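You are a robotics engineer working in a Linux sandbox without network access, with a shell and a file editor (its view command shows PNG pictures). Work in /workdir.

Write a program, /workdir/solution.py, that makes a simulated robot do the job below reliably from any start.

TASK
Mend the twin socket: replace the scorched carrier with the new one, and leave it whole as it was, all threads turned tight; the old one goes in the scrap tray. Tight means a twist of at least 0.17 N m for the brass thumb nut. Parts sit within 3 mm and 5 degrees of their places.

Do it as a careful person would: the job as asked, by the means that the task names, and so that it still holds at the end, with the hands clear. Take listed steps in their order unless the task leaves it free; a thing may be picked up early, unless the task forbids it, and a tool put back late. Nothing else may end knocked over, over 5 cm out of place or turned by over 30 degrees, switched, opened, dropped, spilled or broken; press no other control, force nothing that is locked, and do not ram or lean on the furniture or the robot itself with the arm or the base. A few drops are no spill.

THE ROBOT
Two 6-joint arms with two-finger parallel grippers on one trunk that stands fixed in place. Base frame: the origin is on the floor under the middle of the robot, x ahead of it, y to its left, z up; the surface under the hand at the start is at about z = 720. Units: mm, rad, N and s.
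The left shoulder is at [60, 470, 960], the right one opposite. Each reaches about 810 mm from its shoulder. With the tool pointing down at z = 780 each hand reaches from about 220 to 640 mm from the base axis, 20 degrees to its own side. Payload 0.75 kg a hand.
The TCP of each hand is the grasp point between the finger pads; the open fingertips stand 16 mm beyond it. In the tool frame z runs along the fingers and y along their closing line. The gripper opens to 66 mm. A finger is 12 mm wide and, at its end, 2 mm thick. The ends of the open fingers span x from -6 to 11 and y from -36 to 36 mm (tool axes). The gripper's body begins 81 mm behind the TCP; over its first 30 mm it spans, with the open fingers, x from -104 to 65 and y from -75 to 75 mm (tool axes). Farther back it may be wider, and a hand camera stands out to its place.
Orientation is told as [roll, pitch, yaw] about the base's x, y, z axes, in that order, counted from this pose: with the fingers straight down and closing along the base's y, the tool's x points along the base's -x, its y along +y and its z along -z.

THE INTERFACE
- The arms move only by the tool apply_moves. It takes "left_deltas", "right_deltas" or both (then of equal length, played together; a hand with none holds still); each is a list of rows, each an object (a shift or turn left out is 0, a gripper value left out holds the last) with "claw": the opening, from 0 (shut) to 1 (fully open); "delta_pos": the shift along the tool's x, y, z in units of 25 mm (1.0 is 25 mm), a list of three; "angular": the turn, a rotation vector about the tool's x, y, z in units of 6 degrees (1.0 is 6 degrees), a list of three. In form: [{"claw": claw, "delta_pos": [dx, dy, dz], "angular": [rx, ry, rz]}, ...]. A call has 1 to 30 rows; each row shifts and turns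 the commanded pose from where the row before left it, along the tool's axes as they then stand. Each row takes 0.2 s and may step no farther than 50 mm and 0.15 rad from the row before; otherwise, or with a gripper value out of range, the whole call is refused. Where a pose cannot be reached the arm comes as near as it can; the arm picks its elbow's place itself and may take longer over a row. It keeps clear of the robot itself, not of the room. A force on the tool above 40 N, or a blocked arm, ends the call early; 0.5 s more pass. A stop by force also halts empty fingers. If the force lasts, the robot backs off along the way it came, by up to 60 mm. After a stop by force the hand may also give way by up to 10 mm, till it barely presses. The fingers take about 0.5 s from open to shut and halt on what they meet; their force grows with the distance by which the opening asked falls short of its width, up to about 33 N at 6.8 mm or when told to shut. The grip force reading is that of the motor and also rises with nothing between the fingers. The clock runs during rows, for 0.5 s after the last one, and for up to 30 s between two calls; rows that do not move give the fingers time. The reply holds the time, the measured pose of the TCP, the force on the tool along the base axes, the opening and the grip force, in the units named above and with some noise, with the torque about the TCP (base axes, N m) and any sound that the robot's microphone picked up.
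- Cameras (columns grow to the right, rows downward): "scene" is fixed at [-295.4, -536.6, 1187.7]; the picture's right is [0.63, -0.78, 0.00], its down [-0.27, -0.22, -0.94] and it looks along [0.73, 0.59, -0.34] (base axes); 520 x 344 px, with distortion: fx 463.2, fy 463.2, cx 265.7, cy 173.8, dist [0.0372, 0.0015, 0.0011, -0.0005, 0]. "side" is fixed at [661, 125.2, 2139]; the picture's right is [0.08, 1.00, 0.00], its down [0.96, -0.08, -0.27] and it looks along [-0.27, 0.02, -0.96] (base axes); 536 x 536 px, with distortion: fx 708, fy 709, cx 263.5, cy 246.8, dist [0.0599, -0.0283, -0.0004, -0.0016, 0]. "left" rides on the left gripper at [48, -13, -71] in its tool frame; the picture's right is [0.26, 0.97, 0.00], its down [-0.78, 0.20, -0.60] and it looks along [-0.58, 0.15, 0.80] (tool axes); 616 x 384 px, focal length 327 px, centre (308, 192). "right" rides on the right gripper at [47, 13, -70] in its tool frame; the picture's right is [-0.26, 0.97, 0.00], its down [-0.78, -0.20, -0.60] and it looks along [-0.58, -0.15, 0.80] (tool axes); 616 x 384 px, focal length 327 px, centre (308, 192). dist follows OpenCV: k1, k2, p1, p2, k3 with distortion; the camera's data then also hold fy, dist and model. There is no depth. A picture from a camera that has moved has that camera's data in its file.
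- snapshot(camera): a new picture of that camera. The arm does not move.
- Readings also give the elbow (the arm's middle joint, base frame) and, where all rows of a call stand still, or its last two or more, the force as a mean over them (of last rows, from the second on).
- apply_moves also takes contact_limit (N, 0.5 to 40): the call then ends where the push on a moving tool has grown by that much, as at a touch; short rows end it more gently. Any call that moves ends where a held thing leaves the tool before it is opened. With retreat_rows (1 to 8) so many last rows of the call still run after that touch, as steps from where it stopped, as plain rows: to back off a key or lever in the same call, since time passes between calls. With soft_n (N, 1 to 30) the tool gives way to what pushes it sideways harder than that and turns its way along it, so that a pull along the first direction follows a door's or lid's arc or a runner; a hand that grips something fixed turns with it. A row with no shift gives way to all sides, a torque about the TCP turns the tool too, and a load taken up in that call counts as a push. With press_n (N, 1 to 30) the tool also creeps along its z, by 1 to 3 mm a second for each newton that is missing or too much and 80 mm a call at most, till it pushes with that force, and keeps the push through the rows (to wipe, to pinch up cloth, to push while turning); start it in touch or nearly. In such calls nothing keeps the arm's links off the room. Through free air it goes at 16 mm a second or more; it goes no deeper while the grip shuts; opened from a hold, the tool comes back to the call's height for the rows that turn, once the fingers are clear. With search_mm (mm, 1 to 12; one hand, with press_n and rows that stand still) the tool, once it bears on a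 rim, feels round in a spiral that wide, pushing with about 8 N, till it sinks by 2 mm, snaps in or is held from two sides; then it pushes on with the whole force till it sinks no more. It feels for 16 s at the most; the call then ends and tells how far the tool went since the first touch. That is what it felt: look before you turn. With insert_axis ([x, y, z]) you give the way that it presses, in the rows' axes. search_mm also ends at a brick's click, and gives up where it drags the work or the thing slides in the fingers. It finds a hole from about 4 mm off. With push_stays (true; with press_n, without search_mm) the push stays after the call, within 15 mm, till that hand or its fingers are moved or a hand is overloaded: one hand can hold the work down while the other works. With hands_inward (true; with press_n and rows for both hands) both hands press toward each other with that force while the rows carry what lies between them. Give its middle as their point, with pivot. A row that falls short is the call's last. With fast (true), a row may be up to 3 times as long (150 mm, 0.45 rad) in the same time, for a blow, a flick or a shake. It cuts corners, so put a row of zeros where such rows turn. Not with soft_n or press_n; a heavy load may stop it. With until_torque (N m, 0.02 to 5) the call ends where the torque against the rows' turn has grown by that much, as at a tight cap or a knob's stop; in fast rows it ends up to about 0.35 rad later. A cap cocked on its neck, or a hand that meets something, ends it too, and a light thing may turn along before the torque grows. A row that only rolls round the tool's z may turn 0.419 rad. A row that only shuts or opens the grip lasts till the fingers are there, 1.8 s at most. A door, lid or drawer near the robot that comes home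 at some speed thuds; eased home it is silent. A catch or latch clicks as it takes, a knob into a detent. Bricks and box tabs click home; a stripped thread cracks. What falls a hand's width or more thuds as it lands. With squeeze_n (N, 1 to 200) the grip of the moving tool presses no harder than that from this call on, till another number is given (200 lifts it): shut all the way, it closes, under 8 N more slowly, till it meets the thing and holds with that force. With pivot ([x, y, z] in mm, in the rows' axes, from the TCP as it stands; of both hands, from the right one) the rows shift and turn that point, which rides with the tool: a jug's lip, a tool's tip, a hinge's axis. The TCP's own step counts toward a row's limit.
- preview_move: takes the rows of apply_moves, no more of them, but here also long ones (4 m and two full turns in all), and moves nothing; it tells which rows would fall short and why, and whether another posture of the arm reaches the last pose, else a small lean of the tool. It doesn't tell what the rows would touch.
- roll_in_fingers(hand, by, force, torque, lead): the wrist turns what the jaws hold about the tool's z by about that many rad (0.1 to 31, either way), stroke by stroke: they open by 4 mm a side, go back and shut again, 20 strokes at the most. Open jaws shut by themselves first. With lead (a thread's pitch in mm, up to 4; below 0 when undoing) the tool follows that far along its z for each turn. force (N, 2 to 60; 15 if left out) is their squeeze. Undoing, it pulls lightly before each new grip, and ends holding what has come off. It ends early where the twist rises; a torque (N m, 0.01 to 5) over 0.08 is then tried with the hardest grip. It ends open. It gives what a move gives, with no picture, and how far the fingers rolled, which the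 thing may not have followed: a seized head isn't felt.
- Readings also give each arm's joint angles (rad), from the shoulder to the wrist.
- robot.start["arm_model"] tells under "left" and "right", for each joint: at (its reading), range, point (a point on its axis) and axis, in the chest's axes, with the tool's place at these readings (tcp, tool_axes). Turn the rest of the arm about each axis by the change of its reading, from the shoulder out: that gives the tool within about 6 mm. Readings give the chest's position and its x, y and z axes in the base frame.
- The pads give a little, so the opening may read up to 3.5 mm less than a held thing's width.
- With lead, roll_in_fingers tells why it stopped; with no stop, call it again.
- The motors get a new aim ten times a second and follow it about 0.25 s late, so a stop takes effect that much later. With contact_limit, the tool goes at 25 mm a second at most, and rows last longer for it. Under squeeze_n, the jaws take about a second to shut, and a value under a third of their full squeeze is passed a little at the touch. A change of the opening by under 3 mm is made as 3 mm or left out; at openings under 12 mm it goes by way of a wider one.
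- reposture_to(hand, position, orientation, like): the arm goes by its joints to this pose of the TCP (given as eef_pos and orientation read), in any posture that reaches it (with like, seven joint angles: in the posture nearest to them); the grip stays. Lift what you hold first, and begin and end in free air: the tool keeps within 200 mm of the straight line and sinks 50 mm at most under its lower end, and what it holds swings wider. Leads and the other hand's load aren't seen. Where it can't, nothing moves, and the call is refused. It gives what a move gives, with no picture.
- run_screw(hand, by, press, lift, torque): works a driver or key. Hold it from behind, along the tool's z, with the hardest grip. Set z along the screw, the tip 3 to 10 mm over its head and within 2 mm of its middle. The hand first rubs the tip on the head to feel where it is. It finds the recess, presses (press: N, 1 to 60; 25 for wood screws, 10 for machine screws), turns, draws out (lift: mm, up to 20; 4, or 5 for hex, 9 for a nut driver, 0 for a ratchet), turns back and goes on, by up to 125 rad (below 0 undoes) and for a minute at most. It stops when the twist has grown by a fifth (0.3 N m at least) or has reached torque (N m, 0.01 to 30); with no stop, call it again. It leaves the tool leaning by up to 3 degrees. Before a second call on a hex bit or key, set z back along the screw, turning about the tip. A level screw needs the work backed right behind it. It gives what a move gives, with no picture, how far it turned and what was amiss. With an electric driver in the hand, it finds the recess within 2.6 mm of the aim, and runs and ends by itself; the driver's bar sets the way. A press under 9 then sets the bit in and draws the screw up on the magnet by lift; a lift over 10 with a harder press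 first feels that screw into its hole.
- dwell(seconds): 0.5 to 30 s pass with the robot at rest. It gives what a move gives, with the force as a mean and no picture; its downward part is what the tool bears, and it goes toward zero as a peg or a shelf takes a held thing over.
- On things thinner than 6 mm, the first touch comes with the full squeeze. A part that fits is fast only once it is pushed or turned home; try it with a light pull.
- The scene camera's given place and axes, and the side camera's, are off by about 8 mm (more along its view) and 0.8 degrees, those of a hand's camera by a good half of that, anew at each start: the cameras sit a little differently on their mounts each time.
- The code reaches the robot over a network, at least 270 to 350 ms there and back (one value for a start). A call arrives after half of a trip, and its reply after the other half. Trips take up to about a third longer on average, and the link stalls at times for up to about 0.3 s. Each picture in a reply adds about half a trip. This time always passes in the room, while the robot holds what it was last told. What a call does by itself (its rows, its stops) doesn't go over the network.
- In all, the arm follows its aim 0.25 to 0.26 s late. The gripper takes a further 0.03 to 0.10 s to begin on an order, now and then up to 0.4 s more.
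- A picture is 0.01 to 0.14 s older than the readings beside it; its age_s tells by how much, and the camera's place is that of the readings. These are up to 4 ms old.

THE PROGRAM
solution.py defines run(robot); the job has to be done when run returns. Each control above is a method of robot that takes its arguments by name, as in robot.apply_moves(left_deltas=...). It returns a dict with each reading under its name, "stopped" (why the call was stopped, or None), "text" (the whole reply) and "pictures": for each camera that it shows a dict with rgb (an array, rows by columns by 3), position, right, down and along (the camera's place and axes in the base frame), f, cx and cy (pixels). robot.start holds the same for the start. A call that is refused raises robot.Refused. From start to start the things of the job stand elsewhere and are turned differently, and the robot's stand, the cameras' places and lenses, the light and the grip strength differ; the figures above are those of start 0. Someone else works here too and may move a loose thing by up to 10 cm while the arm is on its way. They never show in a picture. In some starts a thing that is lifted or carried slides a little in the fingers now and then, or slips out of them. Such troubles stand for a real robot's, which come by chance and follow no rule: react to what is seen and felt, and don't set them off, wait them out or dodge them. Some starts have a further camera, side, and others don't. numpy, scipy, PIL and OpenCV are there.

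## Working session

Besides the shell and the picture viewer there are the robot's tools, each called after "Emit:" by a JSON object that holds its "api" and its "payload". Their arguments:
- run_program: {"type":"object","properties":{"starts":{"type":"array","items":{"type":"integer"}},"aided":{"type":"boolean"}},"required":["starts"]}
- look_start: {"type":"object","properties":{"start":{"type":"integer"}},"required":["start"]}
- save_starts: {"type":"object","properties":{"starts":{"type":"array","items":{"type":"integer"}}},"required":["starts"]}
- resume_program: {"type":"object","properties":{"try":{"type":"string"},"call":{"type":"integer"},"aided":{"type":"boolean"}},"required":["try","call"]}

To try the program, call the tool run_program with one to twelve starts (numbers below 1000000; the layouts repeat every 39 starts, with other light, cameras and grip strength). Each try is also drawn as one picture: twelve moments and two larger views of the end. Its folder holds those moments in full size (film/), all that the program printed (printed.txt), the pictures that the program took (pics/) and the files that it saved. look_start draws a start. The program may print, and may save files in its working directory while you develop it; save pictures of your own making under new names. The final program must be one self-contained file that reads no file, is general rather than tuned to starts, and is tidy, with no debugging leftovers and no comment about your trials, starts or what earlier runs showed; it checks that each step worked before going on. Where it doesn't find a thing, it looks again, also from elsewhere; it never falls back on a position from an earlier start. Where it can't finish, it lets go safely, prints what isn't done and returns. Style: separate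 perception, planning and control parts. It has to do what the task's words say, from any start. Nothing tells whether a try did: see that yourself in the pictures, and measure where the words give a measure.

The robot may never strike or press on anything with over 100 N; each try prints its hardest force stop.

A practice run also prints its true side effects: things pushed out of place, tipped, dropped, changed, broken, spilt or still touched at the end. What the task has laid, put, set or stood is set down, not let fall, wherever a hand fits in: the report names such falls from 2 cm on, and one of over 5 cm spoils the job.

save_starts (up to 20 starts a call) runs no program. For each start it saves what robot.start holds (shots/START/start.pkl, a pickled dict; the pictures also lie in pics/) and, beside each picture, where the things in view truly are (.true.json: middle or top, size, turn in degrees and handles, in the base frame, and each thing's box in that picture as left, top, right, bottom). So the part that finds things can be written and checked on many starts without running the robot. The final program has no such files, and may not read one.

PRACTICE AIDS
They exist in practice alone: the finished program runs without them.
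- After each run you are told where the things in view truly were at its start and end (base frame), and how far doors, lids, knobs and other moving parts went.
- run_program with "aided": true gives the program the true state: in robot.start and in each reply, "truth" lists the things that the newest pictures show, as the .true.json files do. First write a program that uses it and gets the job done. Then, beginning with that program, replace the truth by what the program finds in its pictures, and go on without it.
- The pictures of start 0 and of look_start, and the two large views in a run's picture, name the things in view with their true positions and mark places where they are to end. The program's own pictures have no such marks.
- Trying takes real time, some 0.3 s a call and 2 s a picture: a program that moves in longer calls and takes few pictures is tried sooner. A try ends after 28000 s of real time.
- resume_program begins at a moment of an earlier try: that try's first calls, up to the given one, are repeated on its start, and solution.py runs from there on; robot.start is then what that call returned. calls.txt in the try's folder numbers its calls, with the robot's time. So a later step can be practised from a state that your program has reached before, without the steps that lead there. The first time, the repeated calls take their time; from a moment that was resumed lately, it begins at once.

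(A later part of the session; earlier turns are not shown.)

```bash
cd /workdir; cat src/p0_geometry* src/p1_tracker*
```

```text
"""Mends the twin socket: swaps the scorched carrier for the new one and closes the socket again.

The program has five parts: geometry, perception, planning, control and the job itself.
Lengths are in mm, angles in rad, and poses are 4 x 4 matrices.
"""
import itertools
from contextlib import contextmanager, suppress
from functools import partial

import cv2
import numpy as np
from scipy.ndimage import map_coordinates
from scipy.spatial.transform import Rotation

# ======================================================================================
# Geometry
# ======================================================================================

TABLE = 720.
FINGERTIP = 17.
X, Y, UP = np.eye(3)
FINGERS_DOWN = np.diag([-1., 1., -1.])


def turn(vector):
    return cv2.Rodrigues(np.array(vector, float))[0]


def turn_vector(matrix):
    return Rotation.from_matrix(matrix).as_rotvec()


def nearest_turn(matrix):
    u, _, v = np.linalg.svd(matrix)
    return u @ v


def pose(position=(0, 0, 0), rotation=np.eye(3)):
    T = np.eye(4)
    T[:3, :3], T[:3, 3] = rotation, position
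    return T


def level(position, yaw=0.):
    return pose(position, turn(UP * yaw))


def yaw_of(T):
    return np.arctan2(T[1, 0], T[0, 0])


def on_table(T):
    return level(np.r_[T[:2, 3], TABLE], yaw_of(T))


def inverse(T):
    return pose(-T[:3, :3].T @ T[:3, 3], T[:3, :3].T)


def apply(T, points):
    return np.asarray(points) @ T[:3, :3].T + T[:3, 3]


def shifted(T, shift):
    return pose(T[:3, 3] + shift, T[:3, :3])


def gap(A, B):
    """The shift and the turn from A to B, in the base's axes."""
    return np.r_[B[:3, 3] - A[:3, 3], turn_vector(B[:3, :3] @ A[:3, :3].T)]


def stepped(T, step):
    """T moved by a shift and a turn in the base's axes."""
    return pose(T[:3, 3] + step[:3], turn(step[3:]) @ T[:3, :3])


def offset(A, B):
    """The shift and the turn from A to B, in A's axes."""
    return gap(np.eye(4), inverse(A) @ B)


def nudged(T, step):
    """T moved by a shift and a turn in its own axes."""
    return T @ pose(step[:3], turn(step[3:]))


def norm(vector):
    return np.linalg.norm(vector, axis=-1)


def unit(vector):
    return vector / (norm(vector)[..., None] + 1e-12)


def spread(shift, height, tilt, yaw):
    """The covariance of a pose, from its standard deviations in mm and degrees."""
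    return np.diag(np.r_[np.broadcast_to(shift, 2), height, np.radians(np.r_[np.broadcast_to(tilt, 2), yaw])] ** 2)


class Trouble(Exception):
    """A step did not work, but may when tried again."""


class DeadEnd(Exception):
    """The job cannot go on."""


# ======================================================================================
# Perception: fitting the outline of a model to a hand camera's picture
# ======================================================================================

# Colour channels; a shape names the one in which it is brighter than its surroundings.
# Metal may glare or look black and a burn is blotchy, so for METAL any change of colour or brightness is an edge.
RED, WHITE, DARK, METAL, LIGHT = range(5)
CHANNELS = np.array([[1, -1, 0], [0, 0, .6], [-.2, -.2, -.2], [.17, .33, -.5], [.2, .2, .2]], np.float32)

# Corners of convex pieces that cover one finger, with y counted from its pad.
FINGER_PIECES = [
    [(7.6, 0, 17.2), (7.6, 2.2, 17.2), (-2.3, 0, 16.4), (18.5, 24.3, -36), (-20.7, 5, -36), (-20, 24, -36), (15, 5, -36)],
    [(24, 0, -47), (24, 22, -47), (15, 32, -45), (-20, 32, -45), (-20, 3, -45), (20, 0, -55), (20, 30, -55)]]


class View:
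    """A picture of a hand camera."""

    def __init__(self, picture):
        self.rgb = np.asarray(picture['rgb'], np.float32)
        self.rows, self.columns = self.rgb.shape[:2]
        self.focal = picture['f']
        self.centre = np.array([picture['cx'], picture['cy']])
        axes = np.array([picture['right'], picture['down'], picture['along']], float).T
        self.stated = pose(picture['position'], nearest_turn(axes))
        self.planes = cv2.GaussianBlur(self.rgb, (0, 0), .7) @ CHANNELS.T
        self.blind = np.zeros((self.rows, self.columns), bool)
        self.eye = self.tool_read = None
        self.gradients = {}

    @property
    def camera(self):
        """The camera's pose in the base frame, as far as it is known now."""
        return self.eye.true(self.tool_read) @ inverse(self.eye.mount)

    def project(self, points):
        return points[..., :2] / np.maximum(points[..., 2:], 5.) * self.focal + self.centre

    def pixel(self, uv):
        return (np.clip(uv[..., 1] + .5, 0, self.rows - 1).astype(int),
                np.clip(uv[..., 0] + .5, 0, self.columns - 1).astype(int))

    def sees(self, uv, margin=3):
        inside = (uv > margin).all(-1) & (uv < np.array([self.columns, self.rows]) - 1 - margin).all(-1)
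        return inside & ~self.blind[self.pixel(uv)]

    def mask(self, corners):
        """Leaves out what lies behind a convex body, given by its corners in the camera's frame."""
        hull = cv2.convexHull(np.round(self.project(corners)).astype(np.int32))
        covered = cv2.fillConvexPoly(np.zeros(self.blind.shape, np.uint8), hull, 1)
        self.blind |= cv2.dilate(covered, np.ones((7, 7), np.uint8)) > 0

    def gradient(self, blur):
        if blur not in self.gradients:
            planes = [cv2.GaussianBlur(plane, (0, 0), blur) for plane in cv2.split(self.planes)]
            slopes = [[cv2.Sobel(plane, -1, 1, 0), cv2.Sobel(plane, -1, 0, 1)] for plane in planes]
            self.gradients[blur] = (np.array(slopes).transpose(0, 2, 3, 1) * (blur / 8)).astype(np.float16)
        return self.gradients[blur]


class Shape:
    """A piece of a model.

    edges(eye) gives rows of point, tangent and outward direction as seen from the eye;
    hides(points, eye) tells which points it covers. A shape that is 'sunk' into the one
    listed before it is not covered by that one.
    """
    channel, weight, step, solid, sunk = None, 1., 3., False, False

    def __init__(self, at=(0, 0, 0), **fields):
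        self.at = at if np.shape(at) == (4, 4) else pose(at)
        self.__dict__.update(fields)

    def segment(self, a, b, out):
        a, b = np.asarray(a, float), np.asarray(b, float)
        count = max(2, int(norm(b - a) / self.step))
        points = a + (b - a) * ((np.arange(count) + .5) / count)[:, None]
        return np.c_[points, np.tile(np.r_[unit(b - a), out], (count, 1))]

    def circle(self, height=0.):
        count = max(10, int(2 * np.pi * abs(self.radius) / self.step))
        angles = (np.arange(count) + .5) * 2 * np.pi / count
        out = np.c_[np.cos(angles), np.sin(angles), 0 * angles]
        return np.c_[out * self.radius + UP * height, np.cross(UP, out), out]


class Line(Shape):
    def edges(self, eye):
        return self.segment(self.a, self.b, self.out)


class Ring(Shape):
    """A round spot; with a radius below 0, a round gap in its channel."""

    def edges(self, eye):
        return self.circle()[:None if unit(eye)[2] > .2 else 0]


class Box(Shape):
    """Stands on its origin. Its edges are rounded, the upright ones by 'corner' more."""
    solid, rounding, corner = True, 0., 0.

    def edges(self, eye):
        middle = UP * self.size[2] / 2
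        half, eye = np.array(self.size) / 2 - self.rounding, eye - middle
        rows = [np.zeros((0, 9))]
        for a, sb, sc in itertools.product(range(3), (-1, 1), (-1, 1)):
            along, b, c = np.eye(3)[a], np.eye(3)[a - 2] * sb, np.eye(3)[a - 1] * sc
            extra = self.corner * (a == 2)
            point = (b + c) * (half - extra)
            facing = sum((eye - point) @ side > 0 for side in (b, c))
            if facing == 1 or (facing == 2 and self.channel == METAL and a != 2):
                out = unit(np.cross(along, eye - point) if facing == 1 else b + c)
                out *= np.sign(out @ (b + c))
                point = middle + point + out * (self.rounding + extra)
                reach = along * (half[a] - .7 - self.corner + extra)
                rows.append(self.segment(point - reach, point + reach, out))
        return np.vstack(rows)

    def hides(self, points, eye):
        half = np.array(self.size) / 2 - (.35 * self.rounding + .25)
        rays, points = eye - points + 1e-9, points - UP * self.size[2] / 2
        a, b = (-half - points) / rays, (half - points) / rays
        return np.maximum(np.minimum(a, b).max(1), 0) < np.minimum(np.maximum(a, b).min(1), 1)


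class Cylinder(Shape):
    """Stands on its origin. The far rim of a 'faint' one does not show."""
    solid, faint = True, False

    def edges(self, eye):
        foot, top = self.circle(), self.circle(self.height)
        near = foot[:, 6:] @ eye > self.radius
        rows = [top[near | (eye[2] > self.height)], foot[near | (eye[2] < 0 and not self.faint)]]
        if norm(eye[:2]) > 1.2 * self.radius:
            for side in (-1, 1):
                out = turn(UP * side * np.arccos(self.radius / norm(eye[:2]))) @ unit(eye * [1, 1, 0])
                rows.append(self.segment(out * self.radius, out * self.radius + UP * self.height, out))
        return np.vstack(rows)

    def hides(self, points, eye):
        rays = eye - points + 1e-9
        a, b = (.2 - points[:, 2]) / rays[:, 2], (self.height - .2 - points[:, 2]) / rays[:, 2]
        first, last = np.maximum(np.minimum(a, b), 0), np.minimum(np.maximum(a, b), 1)
        closest = np.clip(-(points * rays)[:, :2].sum(1) / norm(rays[:, :2]) ** 2, first, last)
        return (first < last) & (norm((points + rays * closest[:, None])[:, :2]) < self.radius - .2)


def moved(shapes, T):
    return [type(shape)(**{**shape.__dict__, 'at': T @ shape.at}) for shape in shapes]


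def contrast(channel, fall):
    """How much of an edge each point has; fall(channel) tells how a channel falls off outward there."""
    own, metal = fall(channel), channel == METAL
    return np.where(metal, np.hypot(own, .4 * fall(np.full_like(channel, LIGHT))), own) if metal.any() else own


class Outline:
    """The edge points of a model that the camera sees. T and the blockers are in the camera's frame."""

    def __init__(self, view, model, T, blockers=(), margin=3):
        eye, rows = inverse(T)[:3, 3], [np.zeros((0, 13))]
        body = -1
        for index, shape in enumerate(model):
            body = body if shape.sunk else index
            if shape.channel is not None:
                edges, R = shape.edges(apply(inverse(shape.at), eye)), shape.at[:3, :3]
                rows.append(np.c_[apply(shape.at, edges[:, :3]), edges[:, 3:6] @ R.T, edges[:, 6:] @ R.T,
                                  np.tile([shape.channel, shape.weight, index, body], (len(edges), 1))])
        rows = np.vstack(rows)
        keep = (apply(T, rows[:, :3])[:, 2] > 15) & view.sees(view.project(apply(T, rows[:, :3])), margin)
        for index, shape in enumerate(list(model) + moved(blockers, inverse(T))):
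            if shape.solid:
                local = inverse(shape.at)
                keep &= ~shape.hides(apply(local, rows[:, :3]), apply(local, eye)) | (rows[:, 11:] == index).any(1)
        rows = rows[keep]
        self.points, self.channel, self.weight = rows[:, :3], rows[:, 9].astype(int), rows[:, 10]
        self.shape = rows[:, 11].astype(int)
        self.uv = view.project(apply(T, self.points))
        self.along = unit(view.project(apply(T, self.points + .1 * rows[:, 3:6])) - self.uv)
        normal = self.along[:, ::-1] * [-1, 1]
        outward = view.project(apply(T, self.points + .1 * rows[:, 6:9])) - self.uv
        self.normal = normal * np.sign((outward * normal).sum(1, keepdims=True) + 1e-12)

    def peaks(self, view, reach):
        """The offsets along each normal at which the picture has a fitting edge, and how clear each is."""
        steps = np.arange(-reach - 1.5, reach + 2.)
        uv = (self.uv + np.array([-1.2, 0, 1.2])[:, None, None] * self.along)[:, :, None] + self.normal[:, None] * steps[:, None]

        def fall(channel):
            index = [uv[..., 1], uv[..., 0], np.broadcast_to(channel[:, None], uv.shape[:3])]
            return -np.diff(map_coordinates(view.planes, index, order=1, mode='nearest').mean(0)).T

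        drop = contrast(self.channel, fall).T
        a, b, c = drop[:, :-2], drop[:, 1:-1], drop[:, 2:]
        at = steps[1:-2] + .5 + np.clip(.5 * (a - c) / np.minimum(a - 2 * b + c, -1e-6), -.5, .5)
        seen = view.sees(self.uv[:, None] + self.normal[:, None] * at[..., None], 1)
        strength = np.where((b > a) & (b >= c) & (b > 0) & seen, b, 0)
        best = np.argsort(-strength, axis=1)[:, :3]
        at, strength = np.take_along_axis(at, best, 1), np.take_along_axis(strength, best, 1)
        return at, strength ** 2 / (strength ** 2 + 2.5 ** 2) * np.sqrt(strength / (strength[:, :1] + 1e-6))


class Fit:
    """A model's pose T in the camera, fitted to the picture's edges from a first guess.

    share is the part of the outline that lies on edges. info and pull are the curvature and
    the slope, at T, of the log likelihood that the picture gives.
    """

    def __init__(self, view, model, T, prior, doubt, blockers=(), swell=.6):
        self.T, self.share, self.count, self.score = T, 0., 0, -np.inf
        known = np.zeros((8, 8))
        known[:6, :6], known[6:, 6:] = np.linalg.inv(doubt), np.eye(2) / swell ** 2
        bloom = np.zeros(2)
        for scale in (5, 3, 1.8, 1.2, .9):
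            outline = Outline(view, model, T, blockers)
            if len(outline.points) < 8:
                return
            at, clear = outline.peaks(view, int(2.5 * scale + 2))
            blooms = np.c_[np.array([0, 1, -1, 0, 1])[outline.channel], outline.channel == METAL]
            weight = outline.weight / (4 * scale ** 2)
            for _ in range(3):
                points = apply(T, outline.points)
                miss = at - (((view.project(points) - outline.uv) * outline.normal).sum(1) + blooms @ bloom)[:, None]
                match = clear * np.exp(-.5 * (miss / scale) ** 2)
                match /= match.sum(1, keepdims=True) + .15
                across = outline.normal * view.focal / points[:, 2:]
                slope = np.c_[across, -(across * points[:, :2]).sum(1) / points[:, 2]] @ T[:3, :3]
                J = np.c_[slope, np.cross(outline.points, slope), blooms]
                H = (J.T * match.sum(1) * weight) @ J + known
                step = np.linalg.solve(H, J.T @ ((match * miss).sum(1) * weight) - known @ np.r_[offset(prior, T), bloom])
                T, bloom = nudged(T, step[:6]), bloom + step[6:]
        self.T, self.outline, self.count = T, outline, len(outline.points)
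        self.hit = (clear * np.exp(-.5 * (miss / 1.2) ** 2)).max(1)
        self.share = np.average(self.hit, weights=outline.weight)
        self.pull = known[:6, :6] @ offset(prior, T)
        self.doubt = np.linalg.inv(H)[:6, :6]
        self.info = np.linalg.inv(self.doubt) - known[:6, :6]
        self.score = (self.hit - .25) @ outline.weight - .5 * offset(prior, T) @ self.pull

    @property
    def good(self):
        return self.count >= 15 and self.share >= .5


def guesses(view, model, prior, doubt, blockers):
    """A few distinct poses near the prior whose outlines lie well on the picture's edges."""
    outline = Outline(view, model, prior, blockers, margin=-60)
    if len(outline.points) < 8:
        return []
    random = np.random.default_rng(0)
    some = random.permutation(len(outline.points))[:160]
    points, normal, root = outline.points[some], outline.normal[some], np.linalg.cholesky(doubt)

    def projected(samples):
        steps = samples @ root.T
        turned = np.einsum('kij,nj->kni', Rotation.from_rotvec(steps[:, 3:]).as_matrix(), points)
        return view.project(apply(prior, turned + steps[:, None, :3]))

    samples = random.normal(size=(2500, 6)) * random.uniform(.3, 1.4, (2500, 1))
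    for blur, jitter in ((6, .3), (4, .18), (2.5, .1), (2.5, 0)):
        uv = projected(samples)
        slopes, pixels = view.gradient(blur), view.pixel(uv)
        edge = np.maximum(contrast(outline.channel[some], lambda channel: -(slopes[(channel, *pixels)] * normal).sum(-1)), 0)
        rating = ((edge / (edge + 6) - .12) * view.sees(uv, 1)) @ outline.weight[some] - .15 * (samples ** 2).sum(1)
        samples = samples[np.argsort(-rating)[:40]]
        if jitter:
            noise = random.normal(size=(800, 6)) * jitter * random.uniform(.2, 1, (800, 1))
            samples = np.r_[samples, np.repeat(samples, 20, 0) + noise]
    uv, chosen = projected(samples), []
    for index in range(len(samples)):
        if all(np.abs(((uv[index] - uv[other]) * normal).sum(1)).mean() > 2.5 for other in chosen):
            chosen.append(index)
    return [nudged(prior, root @ samples[index]) for index in chosen[:3]]


def locate(view, model, prior, doubt, blockers=(), **options):
    """The best fit of a model near its prior pose in the camera; doubt is in the model's axes."""
    starts = [prior] + guesses(view, model, prior, doubt, blockers)
    return max((Fit(view, model, T, prior, doubt, blockers, **options) for T in starts), key=lambda fit: fit.score)
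```

```bash
cd /workdir; cat src/p2_scene*
```

```text
# ======================================================================================
# Perception: the parts, and where they are
# ======================================================================================

CORNERS = list(itertools.product((-1, 1), (-1, 1)))
STUD_X, STUD_HEIGHT = 60., 54.
SLOT_Y, SLOT_FLOOR = 9.5, 8.
GUIDE_HEIGHT = 6.
TRAY_FLOOR = 4.

# Kinds of surface in the table map; STRANGE is whatever does not look like bare table, and SHADE is plain brightness.
REDDISH, WHITISH, BRASSY, GREENISH, STRANGE, SHADE = range(6)


class Part:
    """A thing of the job, with its origin at the middle of its underside and x along its length.

    local is its pose in its parent, which is another part, an arm, or None for the table.
    marks tell how it shows in the table map: kind of surface, outer size, inner size and weight.
    It is gripped across its width, with the fingertips at tip_height above its underside, and
    it comes clear of its seat when lifted by depth. On its way in it may catch at the heights
    in rims, and it is home when it reads less than slack too high. If it hides its seat when
    held, the seat is looked at from so far aside.
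    The hand may have one of the turns and leans; the jaws can turn a loose part by one of the skews.
    """
    marks = ()
    tilt = .15
    blur = spread(.1, .15, .08, .08)
    tip_height, opening, squeeze, depth = 4., 66., 20., GUIDE_HEIGHT
    rims, slack, aside = [GUIDE_HEIGHT], 1.8, 0.
    turns, leans, skews = np.radians([0, 180]), np.radians([-10, 0, 8, 16, 23, 30]), [0.]
    easy_lean = .35
    attitudes, attitude = [None], None

    def __init__(self, name, parent=None, position=(0, 0, 0)):
        self.name, self.parent = name, parent
        self.seat = pose(position)
        self.local = None if parent is None else self.seat
        self.failed_grasps = []

    @property
    def T(self):
        return self.local if self.parent is None else self.parent.T @ self.local

    @property
    def root(self):
        return self.parent.root if isinstance(self.parent, Part) else self

    @property
    def height(self):
        return self.size[2]

    @property
    def loose(self):
        """Whether it lies by itself on the table and is broad enough to be turned or dragged there."""
        return self.parent is None and self.T[2, 3] < TABLE + 10

    @property
    def held_well(self):
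        """Whether the fingers that hold it still reach at least half as far down it as they should."""
        return apply(inverse(self.local), UP * FINGERTIP)[2] < (self.tip_height + self.size[2]) / 2

    def corners(self, T):
        """The corners of its underside when it is at T."""
        return apply(T, np.c_[CORNERS, np.zeros(4)] * self.size / 2)

    def lie(self, attitude):
        """Only a small part has more than one attitude."""


class SmallPart(Part):
    """A brass part, which may lie tipped over after a fall.

    Its attitude is then the number of quarter turns about the line along which it must be gripped
    to be turned back, and its axes, size and grasps are those of the body as it lies.
    """
    attitudes, frame, crosswise = [None, 1, 2], np.eye(4), 0.
    loose = False

    def lie(self, attitude):
        kind, before = type(self), self.frame
        for name in ('frame', 'size', 'shapes', 'marks', 'tip_height', 'opening', 'turns', 'leans', 'easy_lean'):
            setattr(self, name, getattr(kind, name))
        if attitude is not None:
            R = turn(Y * attitude * np.pi / 2) @ turn(UP * self.crosswise)
            self.size = np.abs(R) @ kind.size
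            self.frame = pose((UP * self.size[2] - R @ UP * kind.size[2]) / 2, R)
            self.shapes, self.marks = moved(kind.shapes, self.frame), brass_marks(*np.maximum(self.size[:2], 12))
            self.tip_height, self.opening = max(self.size[2] / 2 - 4, 1.5), min(self.size[1] + 14, Part.opening)
            self.turns, self.leans, self.easy_lean = Part.turns if attitude == 1 else kind.turns, np.radians([0, 20, 40, -48]), .6
        self.attitude, self.local = attitude, self.local @ before @ inverse(self.frame)


def outlined(kind, length, width):
    return [(kind, (length, width), (0, 0), 1.), (kind, (length + 36, width + 36), (length + 14, width + 14), -.8)]


def brass_marks(length, width):
    """Brass that glares or mirrors the hand has lost its colour, but still stands out from the table."""
    return outlined(BRASSY, length, width) + outlined(STRANGE, length, width)


class Block(Part):
    size = (200., 100., 20.)
    height = size[2] + STUD_HEIGHT + 4
    marks = [(REDDISH, (200, 100), (165, 70), 1.), (WHITISH, (150, 56), (0, 0), .5), (REDDISH, (236, 136), (214, 114), -1.)]
    shapes = ([Box(size=size, rounding=4.5, channel=RED, step=5.)]
              + [Ring((side * 88.3, 0, 20), radius=2.8, channel=DARK, sunk=True) for side in (-1, 1)]
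              + [Box((x * 29.6, y * 23.1, 20), size=(19.5, 2.6, GUIDE_HEIGHT), rounding=.8, channel=WHITE) for x, y in CORNERS]
              + [Box((side * 38, 0, 20), size=(2.6, 31, GUIDE_HEIGHT), rounding=.8, channel=WHITE) for side in (-1, 1)]
              + [Cylinder((side * STUD_X, 0, 20), radius=3., height=STUD_HEIGHT) for side in (-1, 1)])


class Cover(Part):
    size = (152., 58., 40.)
    marks = outlined(WHITISH, 152, 58)
    tip_height, squeeze, depth = 20., 25., STUD_HEIGHT
    rims, slack, aside = [STUD_HEIGHT, 24., 10.], 4.5, 85.
    shapes = ([Box(size=(152.2, 58.3, 40), rounding=6., channel=WHITE, step=4.)]
              + [Ring((x * 23, y * SLOT_Y, 30.8), radius=2.6, channel=DARK, sunk=True, step=1.5) for x, y in CORNERS]
              + [Ring((side * STUD_X, 0, 38), radius=3.6, channel=DARK, sunk=True, step=1.) for side in (-1, 1)])


class Nut(SmallPart):
    size = (24., 24., 12.)
    marks = brass_marks(20, 20)
    tip_height, opening, squeeze, depth = 3.8, 36., 33., 8.
    rims, slack = [depth], 4.4
    turns, leans, easy_lean = np.radians(np.arange(0, 360, 45)), np.radians([0, 16, 30]), .12
    shapes = [Cylinder((0, 0, 2.3), radius=12.15, height=8.8, channel=METAL, step=2.),
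              Ring((0, 0, 11.1), radius=3.1, channel=METAL, sunk=True, step=1.5),
              Cylinder((0, 0, -1.7), radius=6.75, height=4., channel=METAL, step=2., faint=True),
              Ring(pose((0, 0, -1.7), FINGERS_DOWN), radius=3.1, channel=METAL, sunk=True, step=1.5)]


class Bar(SmallPart):
    size, crosswise = (58., 8., 20.), np.pi / 2
    marks = brass_marks(58, 12)
    tip_height, opening, depth = 11.5, 14.5, 9.
    rims = [depth]
    shapes = ([Box(size=size, rounding=1.5, channel=METAL, step=2.)]
              + [Ring((side * 22.8, 0, 20), radius=2.3, channel=DARK, sunk=True, step=1.) for side in (-1, 1)]
              + [Ring((0, 0, 20.3), radius=2.6, channel=METAL, sunk=True, step=1.5)])


def slot_edges(channel):
    return ([Line(a=(-30, s * SLOT_Y + y * 4.8, 17), b=(30, s * SLOT_Y + y * 4.8, 17), out=-y * Y,
                  channel=channel, sunk=True, step=2.5) for s, y in CORNERS]
            + [Line(a=(x * 30, s * SLOT_Y - 4, 17), b=(x * 30, s * SLOT_Y + 4, 17), out=-x * X,
                    channel=channel, sunk=True, step=1.5) for s, x in CORNERS])


class Carrier(Part):
    size, skews = (72., 42., 17.), np.radians([0, -35, -20, 20, 35])


class NewCarrier(Carrier):
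    marks = outlined(WHITISH, 72, 42)
    tilt, aside = 7., 45.
    shapes = [Box(size=Carrier.size, rounding=1.3, channel=WHITE, step=2.5)] + slot_edges(LIGHT)


class OldCarrier(Carrier):
    marks = outlined(STRANGE, 72, 42)
    aside = 80.
    shapes = [Box(size=Carrier.size, rounding=.4, channel=METAL, step=2.5)] + slot_edges(METAL)


class Tray(Part):
    size = (140., 110., 28.)
    marks = outlined(REDDISH, 134, 104) + [(WHITISH, (134, 104), (0, 0), -1.)]
    blur = spread(3, 4, 3, 2)
    seats = [level(UP * TRAY_FLOOR, yaw) for yaw in np.radians(range(0, 360, 30))]
    shapes = [Box(size=size, rounding=2., channel=RED, step=4., solid=False)]


class Eye:
    """A hand camera: how it sits on the tool, and how far the tool's true pose is from its reading."""

    def __init__(self, picture, tool_read, width):
        view = View(picture)
        self.stated_mount = inverse(view.stated) @ tool_read
        self.mount = self.fit_mount(view, width)
        self.local = np.eye(4)
        self.last_read = tool_read

    def fit_mount(self, view, width):
        """The tool's pose in the camera, from the outline of the fingers."""
        lines = []
        for side in (-1, 1):
            for a, b, out, step in (((8.18, 3.26, 14), (13.93, 14.97, -14), (1, 1, 0), 1.),
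                                    ((6, -.13, 17.08), (-2, .02, 16.42), (0, -.3, 1), .6),
                                    ((-3.1, .21, 14), (-12.96, 2.87, -14), (-1, -1, 0), 1.)):
                a, b, out = np.array([a + Y * width / 2, b + Y * width / 2, out]) * [1, side, 1]
                lines.append(Line(a=a, b=b, out=out, channel=DARK, step=step))
        fit = locate(view, moved(lines, self.stated_mount), np.eye(4), spread(4.5, 4.5, .25, .25), swell=.3)
        return fit.T @ self.stated_mount if fit.good else self.stated_mount

    def true(self, read):
        return pose(read[:3, 3] + self.local[:3, 3], self.local[:3, :3] @ read[:3, :3])

    def as_read(self, T):
        """The readings for one true pose or for an array of them."""
        read = np.array(T)
        read[..., :3, 3] -= self.local[:3, 3]
        read[..., :3, :3] = self.local[:3, :3].T @ read[..., :3, :3]
        return read

    def view(self, picture, width):
        view = View(picture)
        for side, piece in itertools.product((-1, 1), FINGER_PIECES):
            view.mask(apply(self.mount, (np.array(piece) + Y * width / 2) * [1, side, 1]))
        view.eye, view.tool_read = self, view.stated @ self.stated_mount
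        return view


class TableMap:
    """What some views show at a height, which may differ from cell to cell, as a grid over x and y."""
    CELL = 3.
    POINTS = np.stack(np.meshgrid(np.arange(120, 700, CELL), np.arange(-480, 680, CELL), indexing='ij'), -1)

    def __init__(self, views, height):
        points = np.dstack([self.POINTS, np.broadcast_to(height, self.POINTS.shape[:2])])
        total, weights = 0, 1e-12
        for view in views:
            local = apply(inverse(view.camera), points)
            uv = view.project(local).astype(np.float32)
            steepness = (view.camera[2, 3] - height) / norm(local)
            weight = view.sees(uv) * (local[..., 2] > 0) * (steepness > .5) * steepness ** 16
            colours = cv2.remap(cv2.GaussianBlur(view.rgb, (0, 0), 1.), uv[..., 0], uv[..., 1], cv2.INTER_LINEAR)
            total = total + self.surfaces(colours, colours[weight > 0]) * weight[..., None]
            weights = weights + weight
        self.kinds = (total / weights[..., None]).astype(np.float32)
        self.seen = weights > 1e-9

    @staticmethod
    def surfaces(colours, seen):
        grey = seen[(np.ptp(seen, axis=1) < .25 * seen.max(1)) & (seen.max(1) > 35)]
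        r, g, b = np.moveaxis((colours + 6) / (np.median(grey, axis=0) + 6 if len(grey) else 110), -1, 0)
        warm, yellow, least = (r - g) / (r + g), (g - b) / (g + b), np.minimum(np.minimum(r, g), b)
        reddish = np.clip((warm - .08) / .08, 0, 1) * np.clip((.4 - yellow) / .1, 0, 1)
        whitish = np.clip((least - 1.2) / .3, 0, 1)
        brassy = np.clip((yellow - .2) / .12, 0, 1) * np.clip((.2 - warm) / .05, 0, 1)
        greenish = np.clip((-warm - .04) / .04, 0, 1)
        strange = np.maximum(np.clip((np.hypot(warm, yellow) - .05) / .05, 0, 1), np.clip((least - 1.4) / .3, 0, 1))
        return np.dstack([reddish, whitish, brassy, greenish, strange, colours.mean(-1)])

    @classmethod
    def cells(cls, points):
        """The indices of the cells under the points."""
        index = np.clip(np.round((points[..., :2] - cls.POINTS[0, 0]) / cls.CELL), 0, np.array(cls.POINTS.shape[:2]) - 1)
        return tuple(np.moveaxis(index.astype(np.int32), -1, 0))

    @classmethod
    def distances(cls, region):
        """How far each cell is from a region."""
        return np.minimum(cv2.distanceTransform(np.uint8(region == 0), cv2.DIST_L2, 3), 1e3) * cls.CELL

    @classmethod
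    def covered(cls, part, T, margin):
        """The cells under a part at the pose T."""
        local = (cls.POINTS - T[:2, 3]) @ T[:2, :2]
        return (np.abs(local) < np.array(part.size[:2]) / 2 + margin).all(-1)

    @classmethod
    def stamp(cls, size, yaw, radius):
        """A rectangle turned by yaw, as a square patch of cells."""
        steps = np.arange(-int(radius / cls.CELL) - 1, int(radius / cls.CELL) + 2) * cls.CELL
        local = np.stack(np.meshgrid(steps, steps, indexing='ij'), -1) @ turn(UP * yaw)[:2, :2]
        return np.clip((np.array(size) / 2 - np.abs(local)).min(-1) / cls.CELL + .5, 0, 1) * (size[0] > 0)

    def near_edge(self, inside, span):
        """The x at which the table ends toward the robot, going by its shade, from an x that lies on it and over a span of y."""
        x, y = self.POINTS[:, 0, 0], self.POINTS[0, :, 1]
        plain = self.seen & (self.kinds[..., STRANGE] < .5) & (y > min(span)) & (y < max(span))
        shades = np.array([np.median(row[keep]) if keep.sum() > 20 else 0 for row, keep in zip(self.kinds[..., SHADE], plain)])
        table = np.median(shades[np.abs(x - inside - 30) < 30])
        return max(x[(x < inside) & (np.abs(shades - table) >= .2 * table)], default=x[0])

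    def candidates(self, part, others, where):
        """The cells and yaws at which the map looks most like the part, and how much; others are known things."""
        kinds = self.kinds.copy()
        for other in others:
            covered = self.covered(other, other.T, 6)
            kinds[covered, STRANGE] *= 1 - kinds[covered][:, [REDDISH, WHITISH]].max(1)
            kinds[covered, other.marks[0][0]] = 0
            where = where & ~(covered & isinstance(other, type(part)))
        yaws, scores = np.radians(np.arange(0, 180, 6)), []
        for yaw in yaws:
            score = 0
            for kind, outer, inner, weight in part.marks:
                ring = self.stamp(outer, yaw, norm(outer) / 2) - self.stamp(inner, yaw, norm(outer) / 2)
                score = score + cv2.filter2D(kinds[..., kind], -1, ring * weight / ring.sum(), borderType=cv2.BORDER_CONSTANT)
            scores.append(score)
        best, found = np.max(scores, axis=0) * where, []
        while len(found) < 5 and best.max() > .15:
            cell = np.unravel_index(best.argmax(), best.shape)
            found.append((cell, yaws[np.argmax(scores, axis=0)[cell]], best[cell]))
            best[norm(self.POINTS - self.POINTS[cell]) < max(20, part.size[1] / 2)] = 0
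        return found


class Scene:
    """The parts and the two eyes. One Kalman filter holds the eyes' errors and the poses on the table."""

    def __init__(self, eyes):
        top = Block.size[2]
        self.block, self.tray, self.new = Block('socket'), Tray('scrap tray'), NewCarrier('new carrier')
        self.old = OldCarrier('scorched carrier', self.block, UP * top)
        self.cover = Cover('cover', self.block, UP * top)
        self.bars = [Bar('contact bar', self.old, (0, side * SLOT_Y, SLOT_FLOOR)) for side in (-1, 1)]
        self.nuts = [Nut('thumb nut', self.block, (side * STUD_X, 0, top + Cover.size[2])) for side in (-1, 1)]
        self.parts = [self.block, self.tray, self.new, self.old, self.cover] + self.bars + self.nuts
        self.bodies = list(eyes) + self.parts
        self.doubt = np.zeros((6 * len(self.bodies),) * 2)
        for eye in eyes:
            self.loosen(eye, spread(3, 4, 2.5, 3.5))

    def slot(self, body):
        index = 6 * self.bodies.index(body)
        return slice(index, index + 6)

    def loosen(self, body, doubt):
        self.doubt[self.slot(body), self.slot(body)] += doubt

    def lay(self, part, T, doubt):
        """Notes that a part lies on the table at T."""
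        part.parent, part.local = None, T
        self.doubt[self.slot(part)], self.doubt[:, self.slot(part)] = 0, 0
        self.loosen(part, doubt)

    def known(self):
        return [part for part in self.parts if part.root.local is not None]

    def standing(self):
        return [part for part in self.known() if part.parent is None]

    def family(self, part):
        """A part and all that rides on it."""
        return [part] + [member for child in self.parts if child.parent is part for member in self.family(child)]

    def model(self, part):
        return part.shapes + [shape for child in self.parts if child.parent is part for shape in moved(self.model(child), child.local)]

    def blockers(self, view, part):
        """The shapes of all other parts, in the camera's frame."""
        family, camera = self.family(part), inverse(view.camera)
        return [shape for other in self.known() if other not in family
                for shape in moved([shape for shape in other.shapes if shape.solid], camera @ other.T)]

    def account_for_travel(self, view):
        """An eye's error changes with the arm's posture."""
        way = gap(view.eye.last_read, view.tool_read)
        far, turned = min(norm(way[:3]), 300), min(norm(way[3:]), 2)
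        view.eye.last_read = view.tool_read
        shift, tilt = .1 + .008 * far + 1.2 * turned, .04 + .0015 * far + .3 * turned
        self.loosen(view.eye, spread(shift, shift, tilt, tilt))

    def sensitivity(self, view, part):
        """How the part's pose in the camera, in the part's axes, follows from the filter's state."""
        H, R = np.zeros((6, len(self.doubt))), np.kron(np.eye(2), part.T[:3, :3].T)
        lever = np.eye(6)
        lever[:3, 3:] = np.cross(part.T[:3, 3] - view.eye.true(view.tool_read)[:3, 3], np.eye(3))
        H[:, self.slot(part)], H[:, self.slot(view.eye)] = R, -R @ lever
        return H

    def absorb(self, view, part, fit):
        H = self.sensitivity(view, part)
        expected = H @ self.doubt @ H.T + part.blur
        gain = self.doubt @ H.T @ np.linalg.inv(np.eye(6) + fit.info @ expected)
        step = gain @ (fit.info @ offset(inverse(view.camera) @ part.T, fit.T) + fit.pull)
        self.doubt -= gain @ fit.info @ H @ self.doubt
        self.doubt = (self.doubt + self.doubt.T) / 2
        for body in self.bodies:
            if body.local is not None and getattr(body, 'parent', None) is None:
                body.local = stepped(body.local, step[self.slot(body)])

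    def track(self, view, part):
        """Fits a part on the table, with all that rides on it, where it is expected; tells whether it is there."""
        self.account_for_travel(view)
        H = self.sensitivity(view, part)
        doubt = 2 * H @ self.doubt @ H.T + spread(.5, .5, .25, .25) + part.blur
        model, expected, blockers = self.model(part), inverse(view.camera) @ part.T, self.blockers(view, part)
        fit = locate(view, model, expected, doubt, blockers)
        if fit.share < .7:
            wider = locate(view, model, expected, doubt + spread(15, 0, 0, 8), blockers)
            if wider.good and wider.share > max(.6, fit.share + .1):
                self.loosen(part, spread(30, 0, 0, 15))
                fit = wider
        if fit.good:
            self.absorb(view, part, fit)
        return fit.good

    def measure(self, view, part, doubt):
        """Fits a part that rides on another or in a hand; tells whether it is there."""
        fit = locate(view, self.model(part), inverse(view.camera) @ part.T, doubt, self.blockers(view, part))
        if fit.good:
            part.local = inverse(part.parent.T) @ view.camera @ fit.T
        return fit.good

    def spots(self, views, part, where, dropped):
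        """The level poses at which the views of one eye show something like the part: weight, pose and the best view of it."""
        family, model, floor = self.family(part), self.model(part), np.full(where.shape, TABLE)
        trust = .6 if part.attitude == 1 else 1.  # a part on its side shows mostly straight edges, as many things do
        others = [other for other in self.known() if other not in family and other.root.parent is None]
        for other in others if dropped else ():
            top = other.T[2, 3] + (TRAY_FLOOR if other is self.tray else other.size[2])
            floor = np.maximum(floor, top * TableMap.covered(other, other.T, 0))
        for cell, yaw, likeness in TableMap(views, floor + .8 * part.size[2]).candidates(part, others, where):
            if part.local is not None and np.cos(yaw - yaw_of(part.T)) < 0:
                yaw += np.pi
            T = level(np.r_[TableMap.POINTS[cell], floor[cell]], yaw)
            best = max(views, key=lambda view: len(Outline(view, model, inverse(view.camera) @ T).points) / norm(gap(T, view.camera)[:3]))
            yield trust * (.5 + likeness), T, best

    def choose(self, part, spots, dropped):
        """Lays a part in the attitude and at the one of the spots() where it fits best; tells whether it fits anywhere."""
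        found, before = [], part.attitude
        for attitude in part.attitudes:
            part.lie(attitude)
            for weight, spot, view in spots():
                height, tilt = (4 + .2 * abs(spot[2, 3] - TABLE), 11) if dropped else (.2 + part.tilt / 2, part.tilt)
                doubt = spread(7, 6 + height / 2, max(3, tilt), 5 if max(part.size) > 30 else 20)
                fit = locate(view, self.model(part), inverse(view.camera) @ spot, doubt, self.blockers(view, part))
                T = view.camera @ fit.T
                if fit.good and fit.share > .55 and np.degrees(np.arccos(min(T[2, 2], 1))) < 12 + 1.5 * tilt:
                    T = level(np.r_[T[:2, 3], spot[2, 3] + part.tilt / 2], yaw_of(T))
                    found.append((weight * (fit.score - .2 * fit.count), attitude, view, fit, T, spread(100, height, tilt, 30)))
        part.lie(before)
        if found:
            _, attitude, view, fit, T, doubt = max(found, key=lambda option: option[0])
            part.lie(attitude)
            self.lay(part, T, doubt)
            self.account_for_travel(view)
            self.absorb(view, part, fit)
        return bool(found)

    def search(self, views, part, where, dropped=False):
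        """Looks for a part in those cells of the table; a dropped one may lie on others. Tells whether it was found."""
        by_eye = [[view for view in views if view.eye is eye] for eye in {view.eye: None for view in views}]
        return self.choose(part, lambda: [spot for own in by_eye for spot in self.spots(own, part, where, dropped)], dropped)

    def identify(self, view, part):
        """Makes out, in a close view, which way up a small part lies."""
        spots = [(1., level(part.T[:3, 3], yaw_of(part.T) + quarter * np.pi / 2), view) for quarter in range(4)]
        return self.choose(part, lambda: spots, dropped=True)
```

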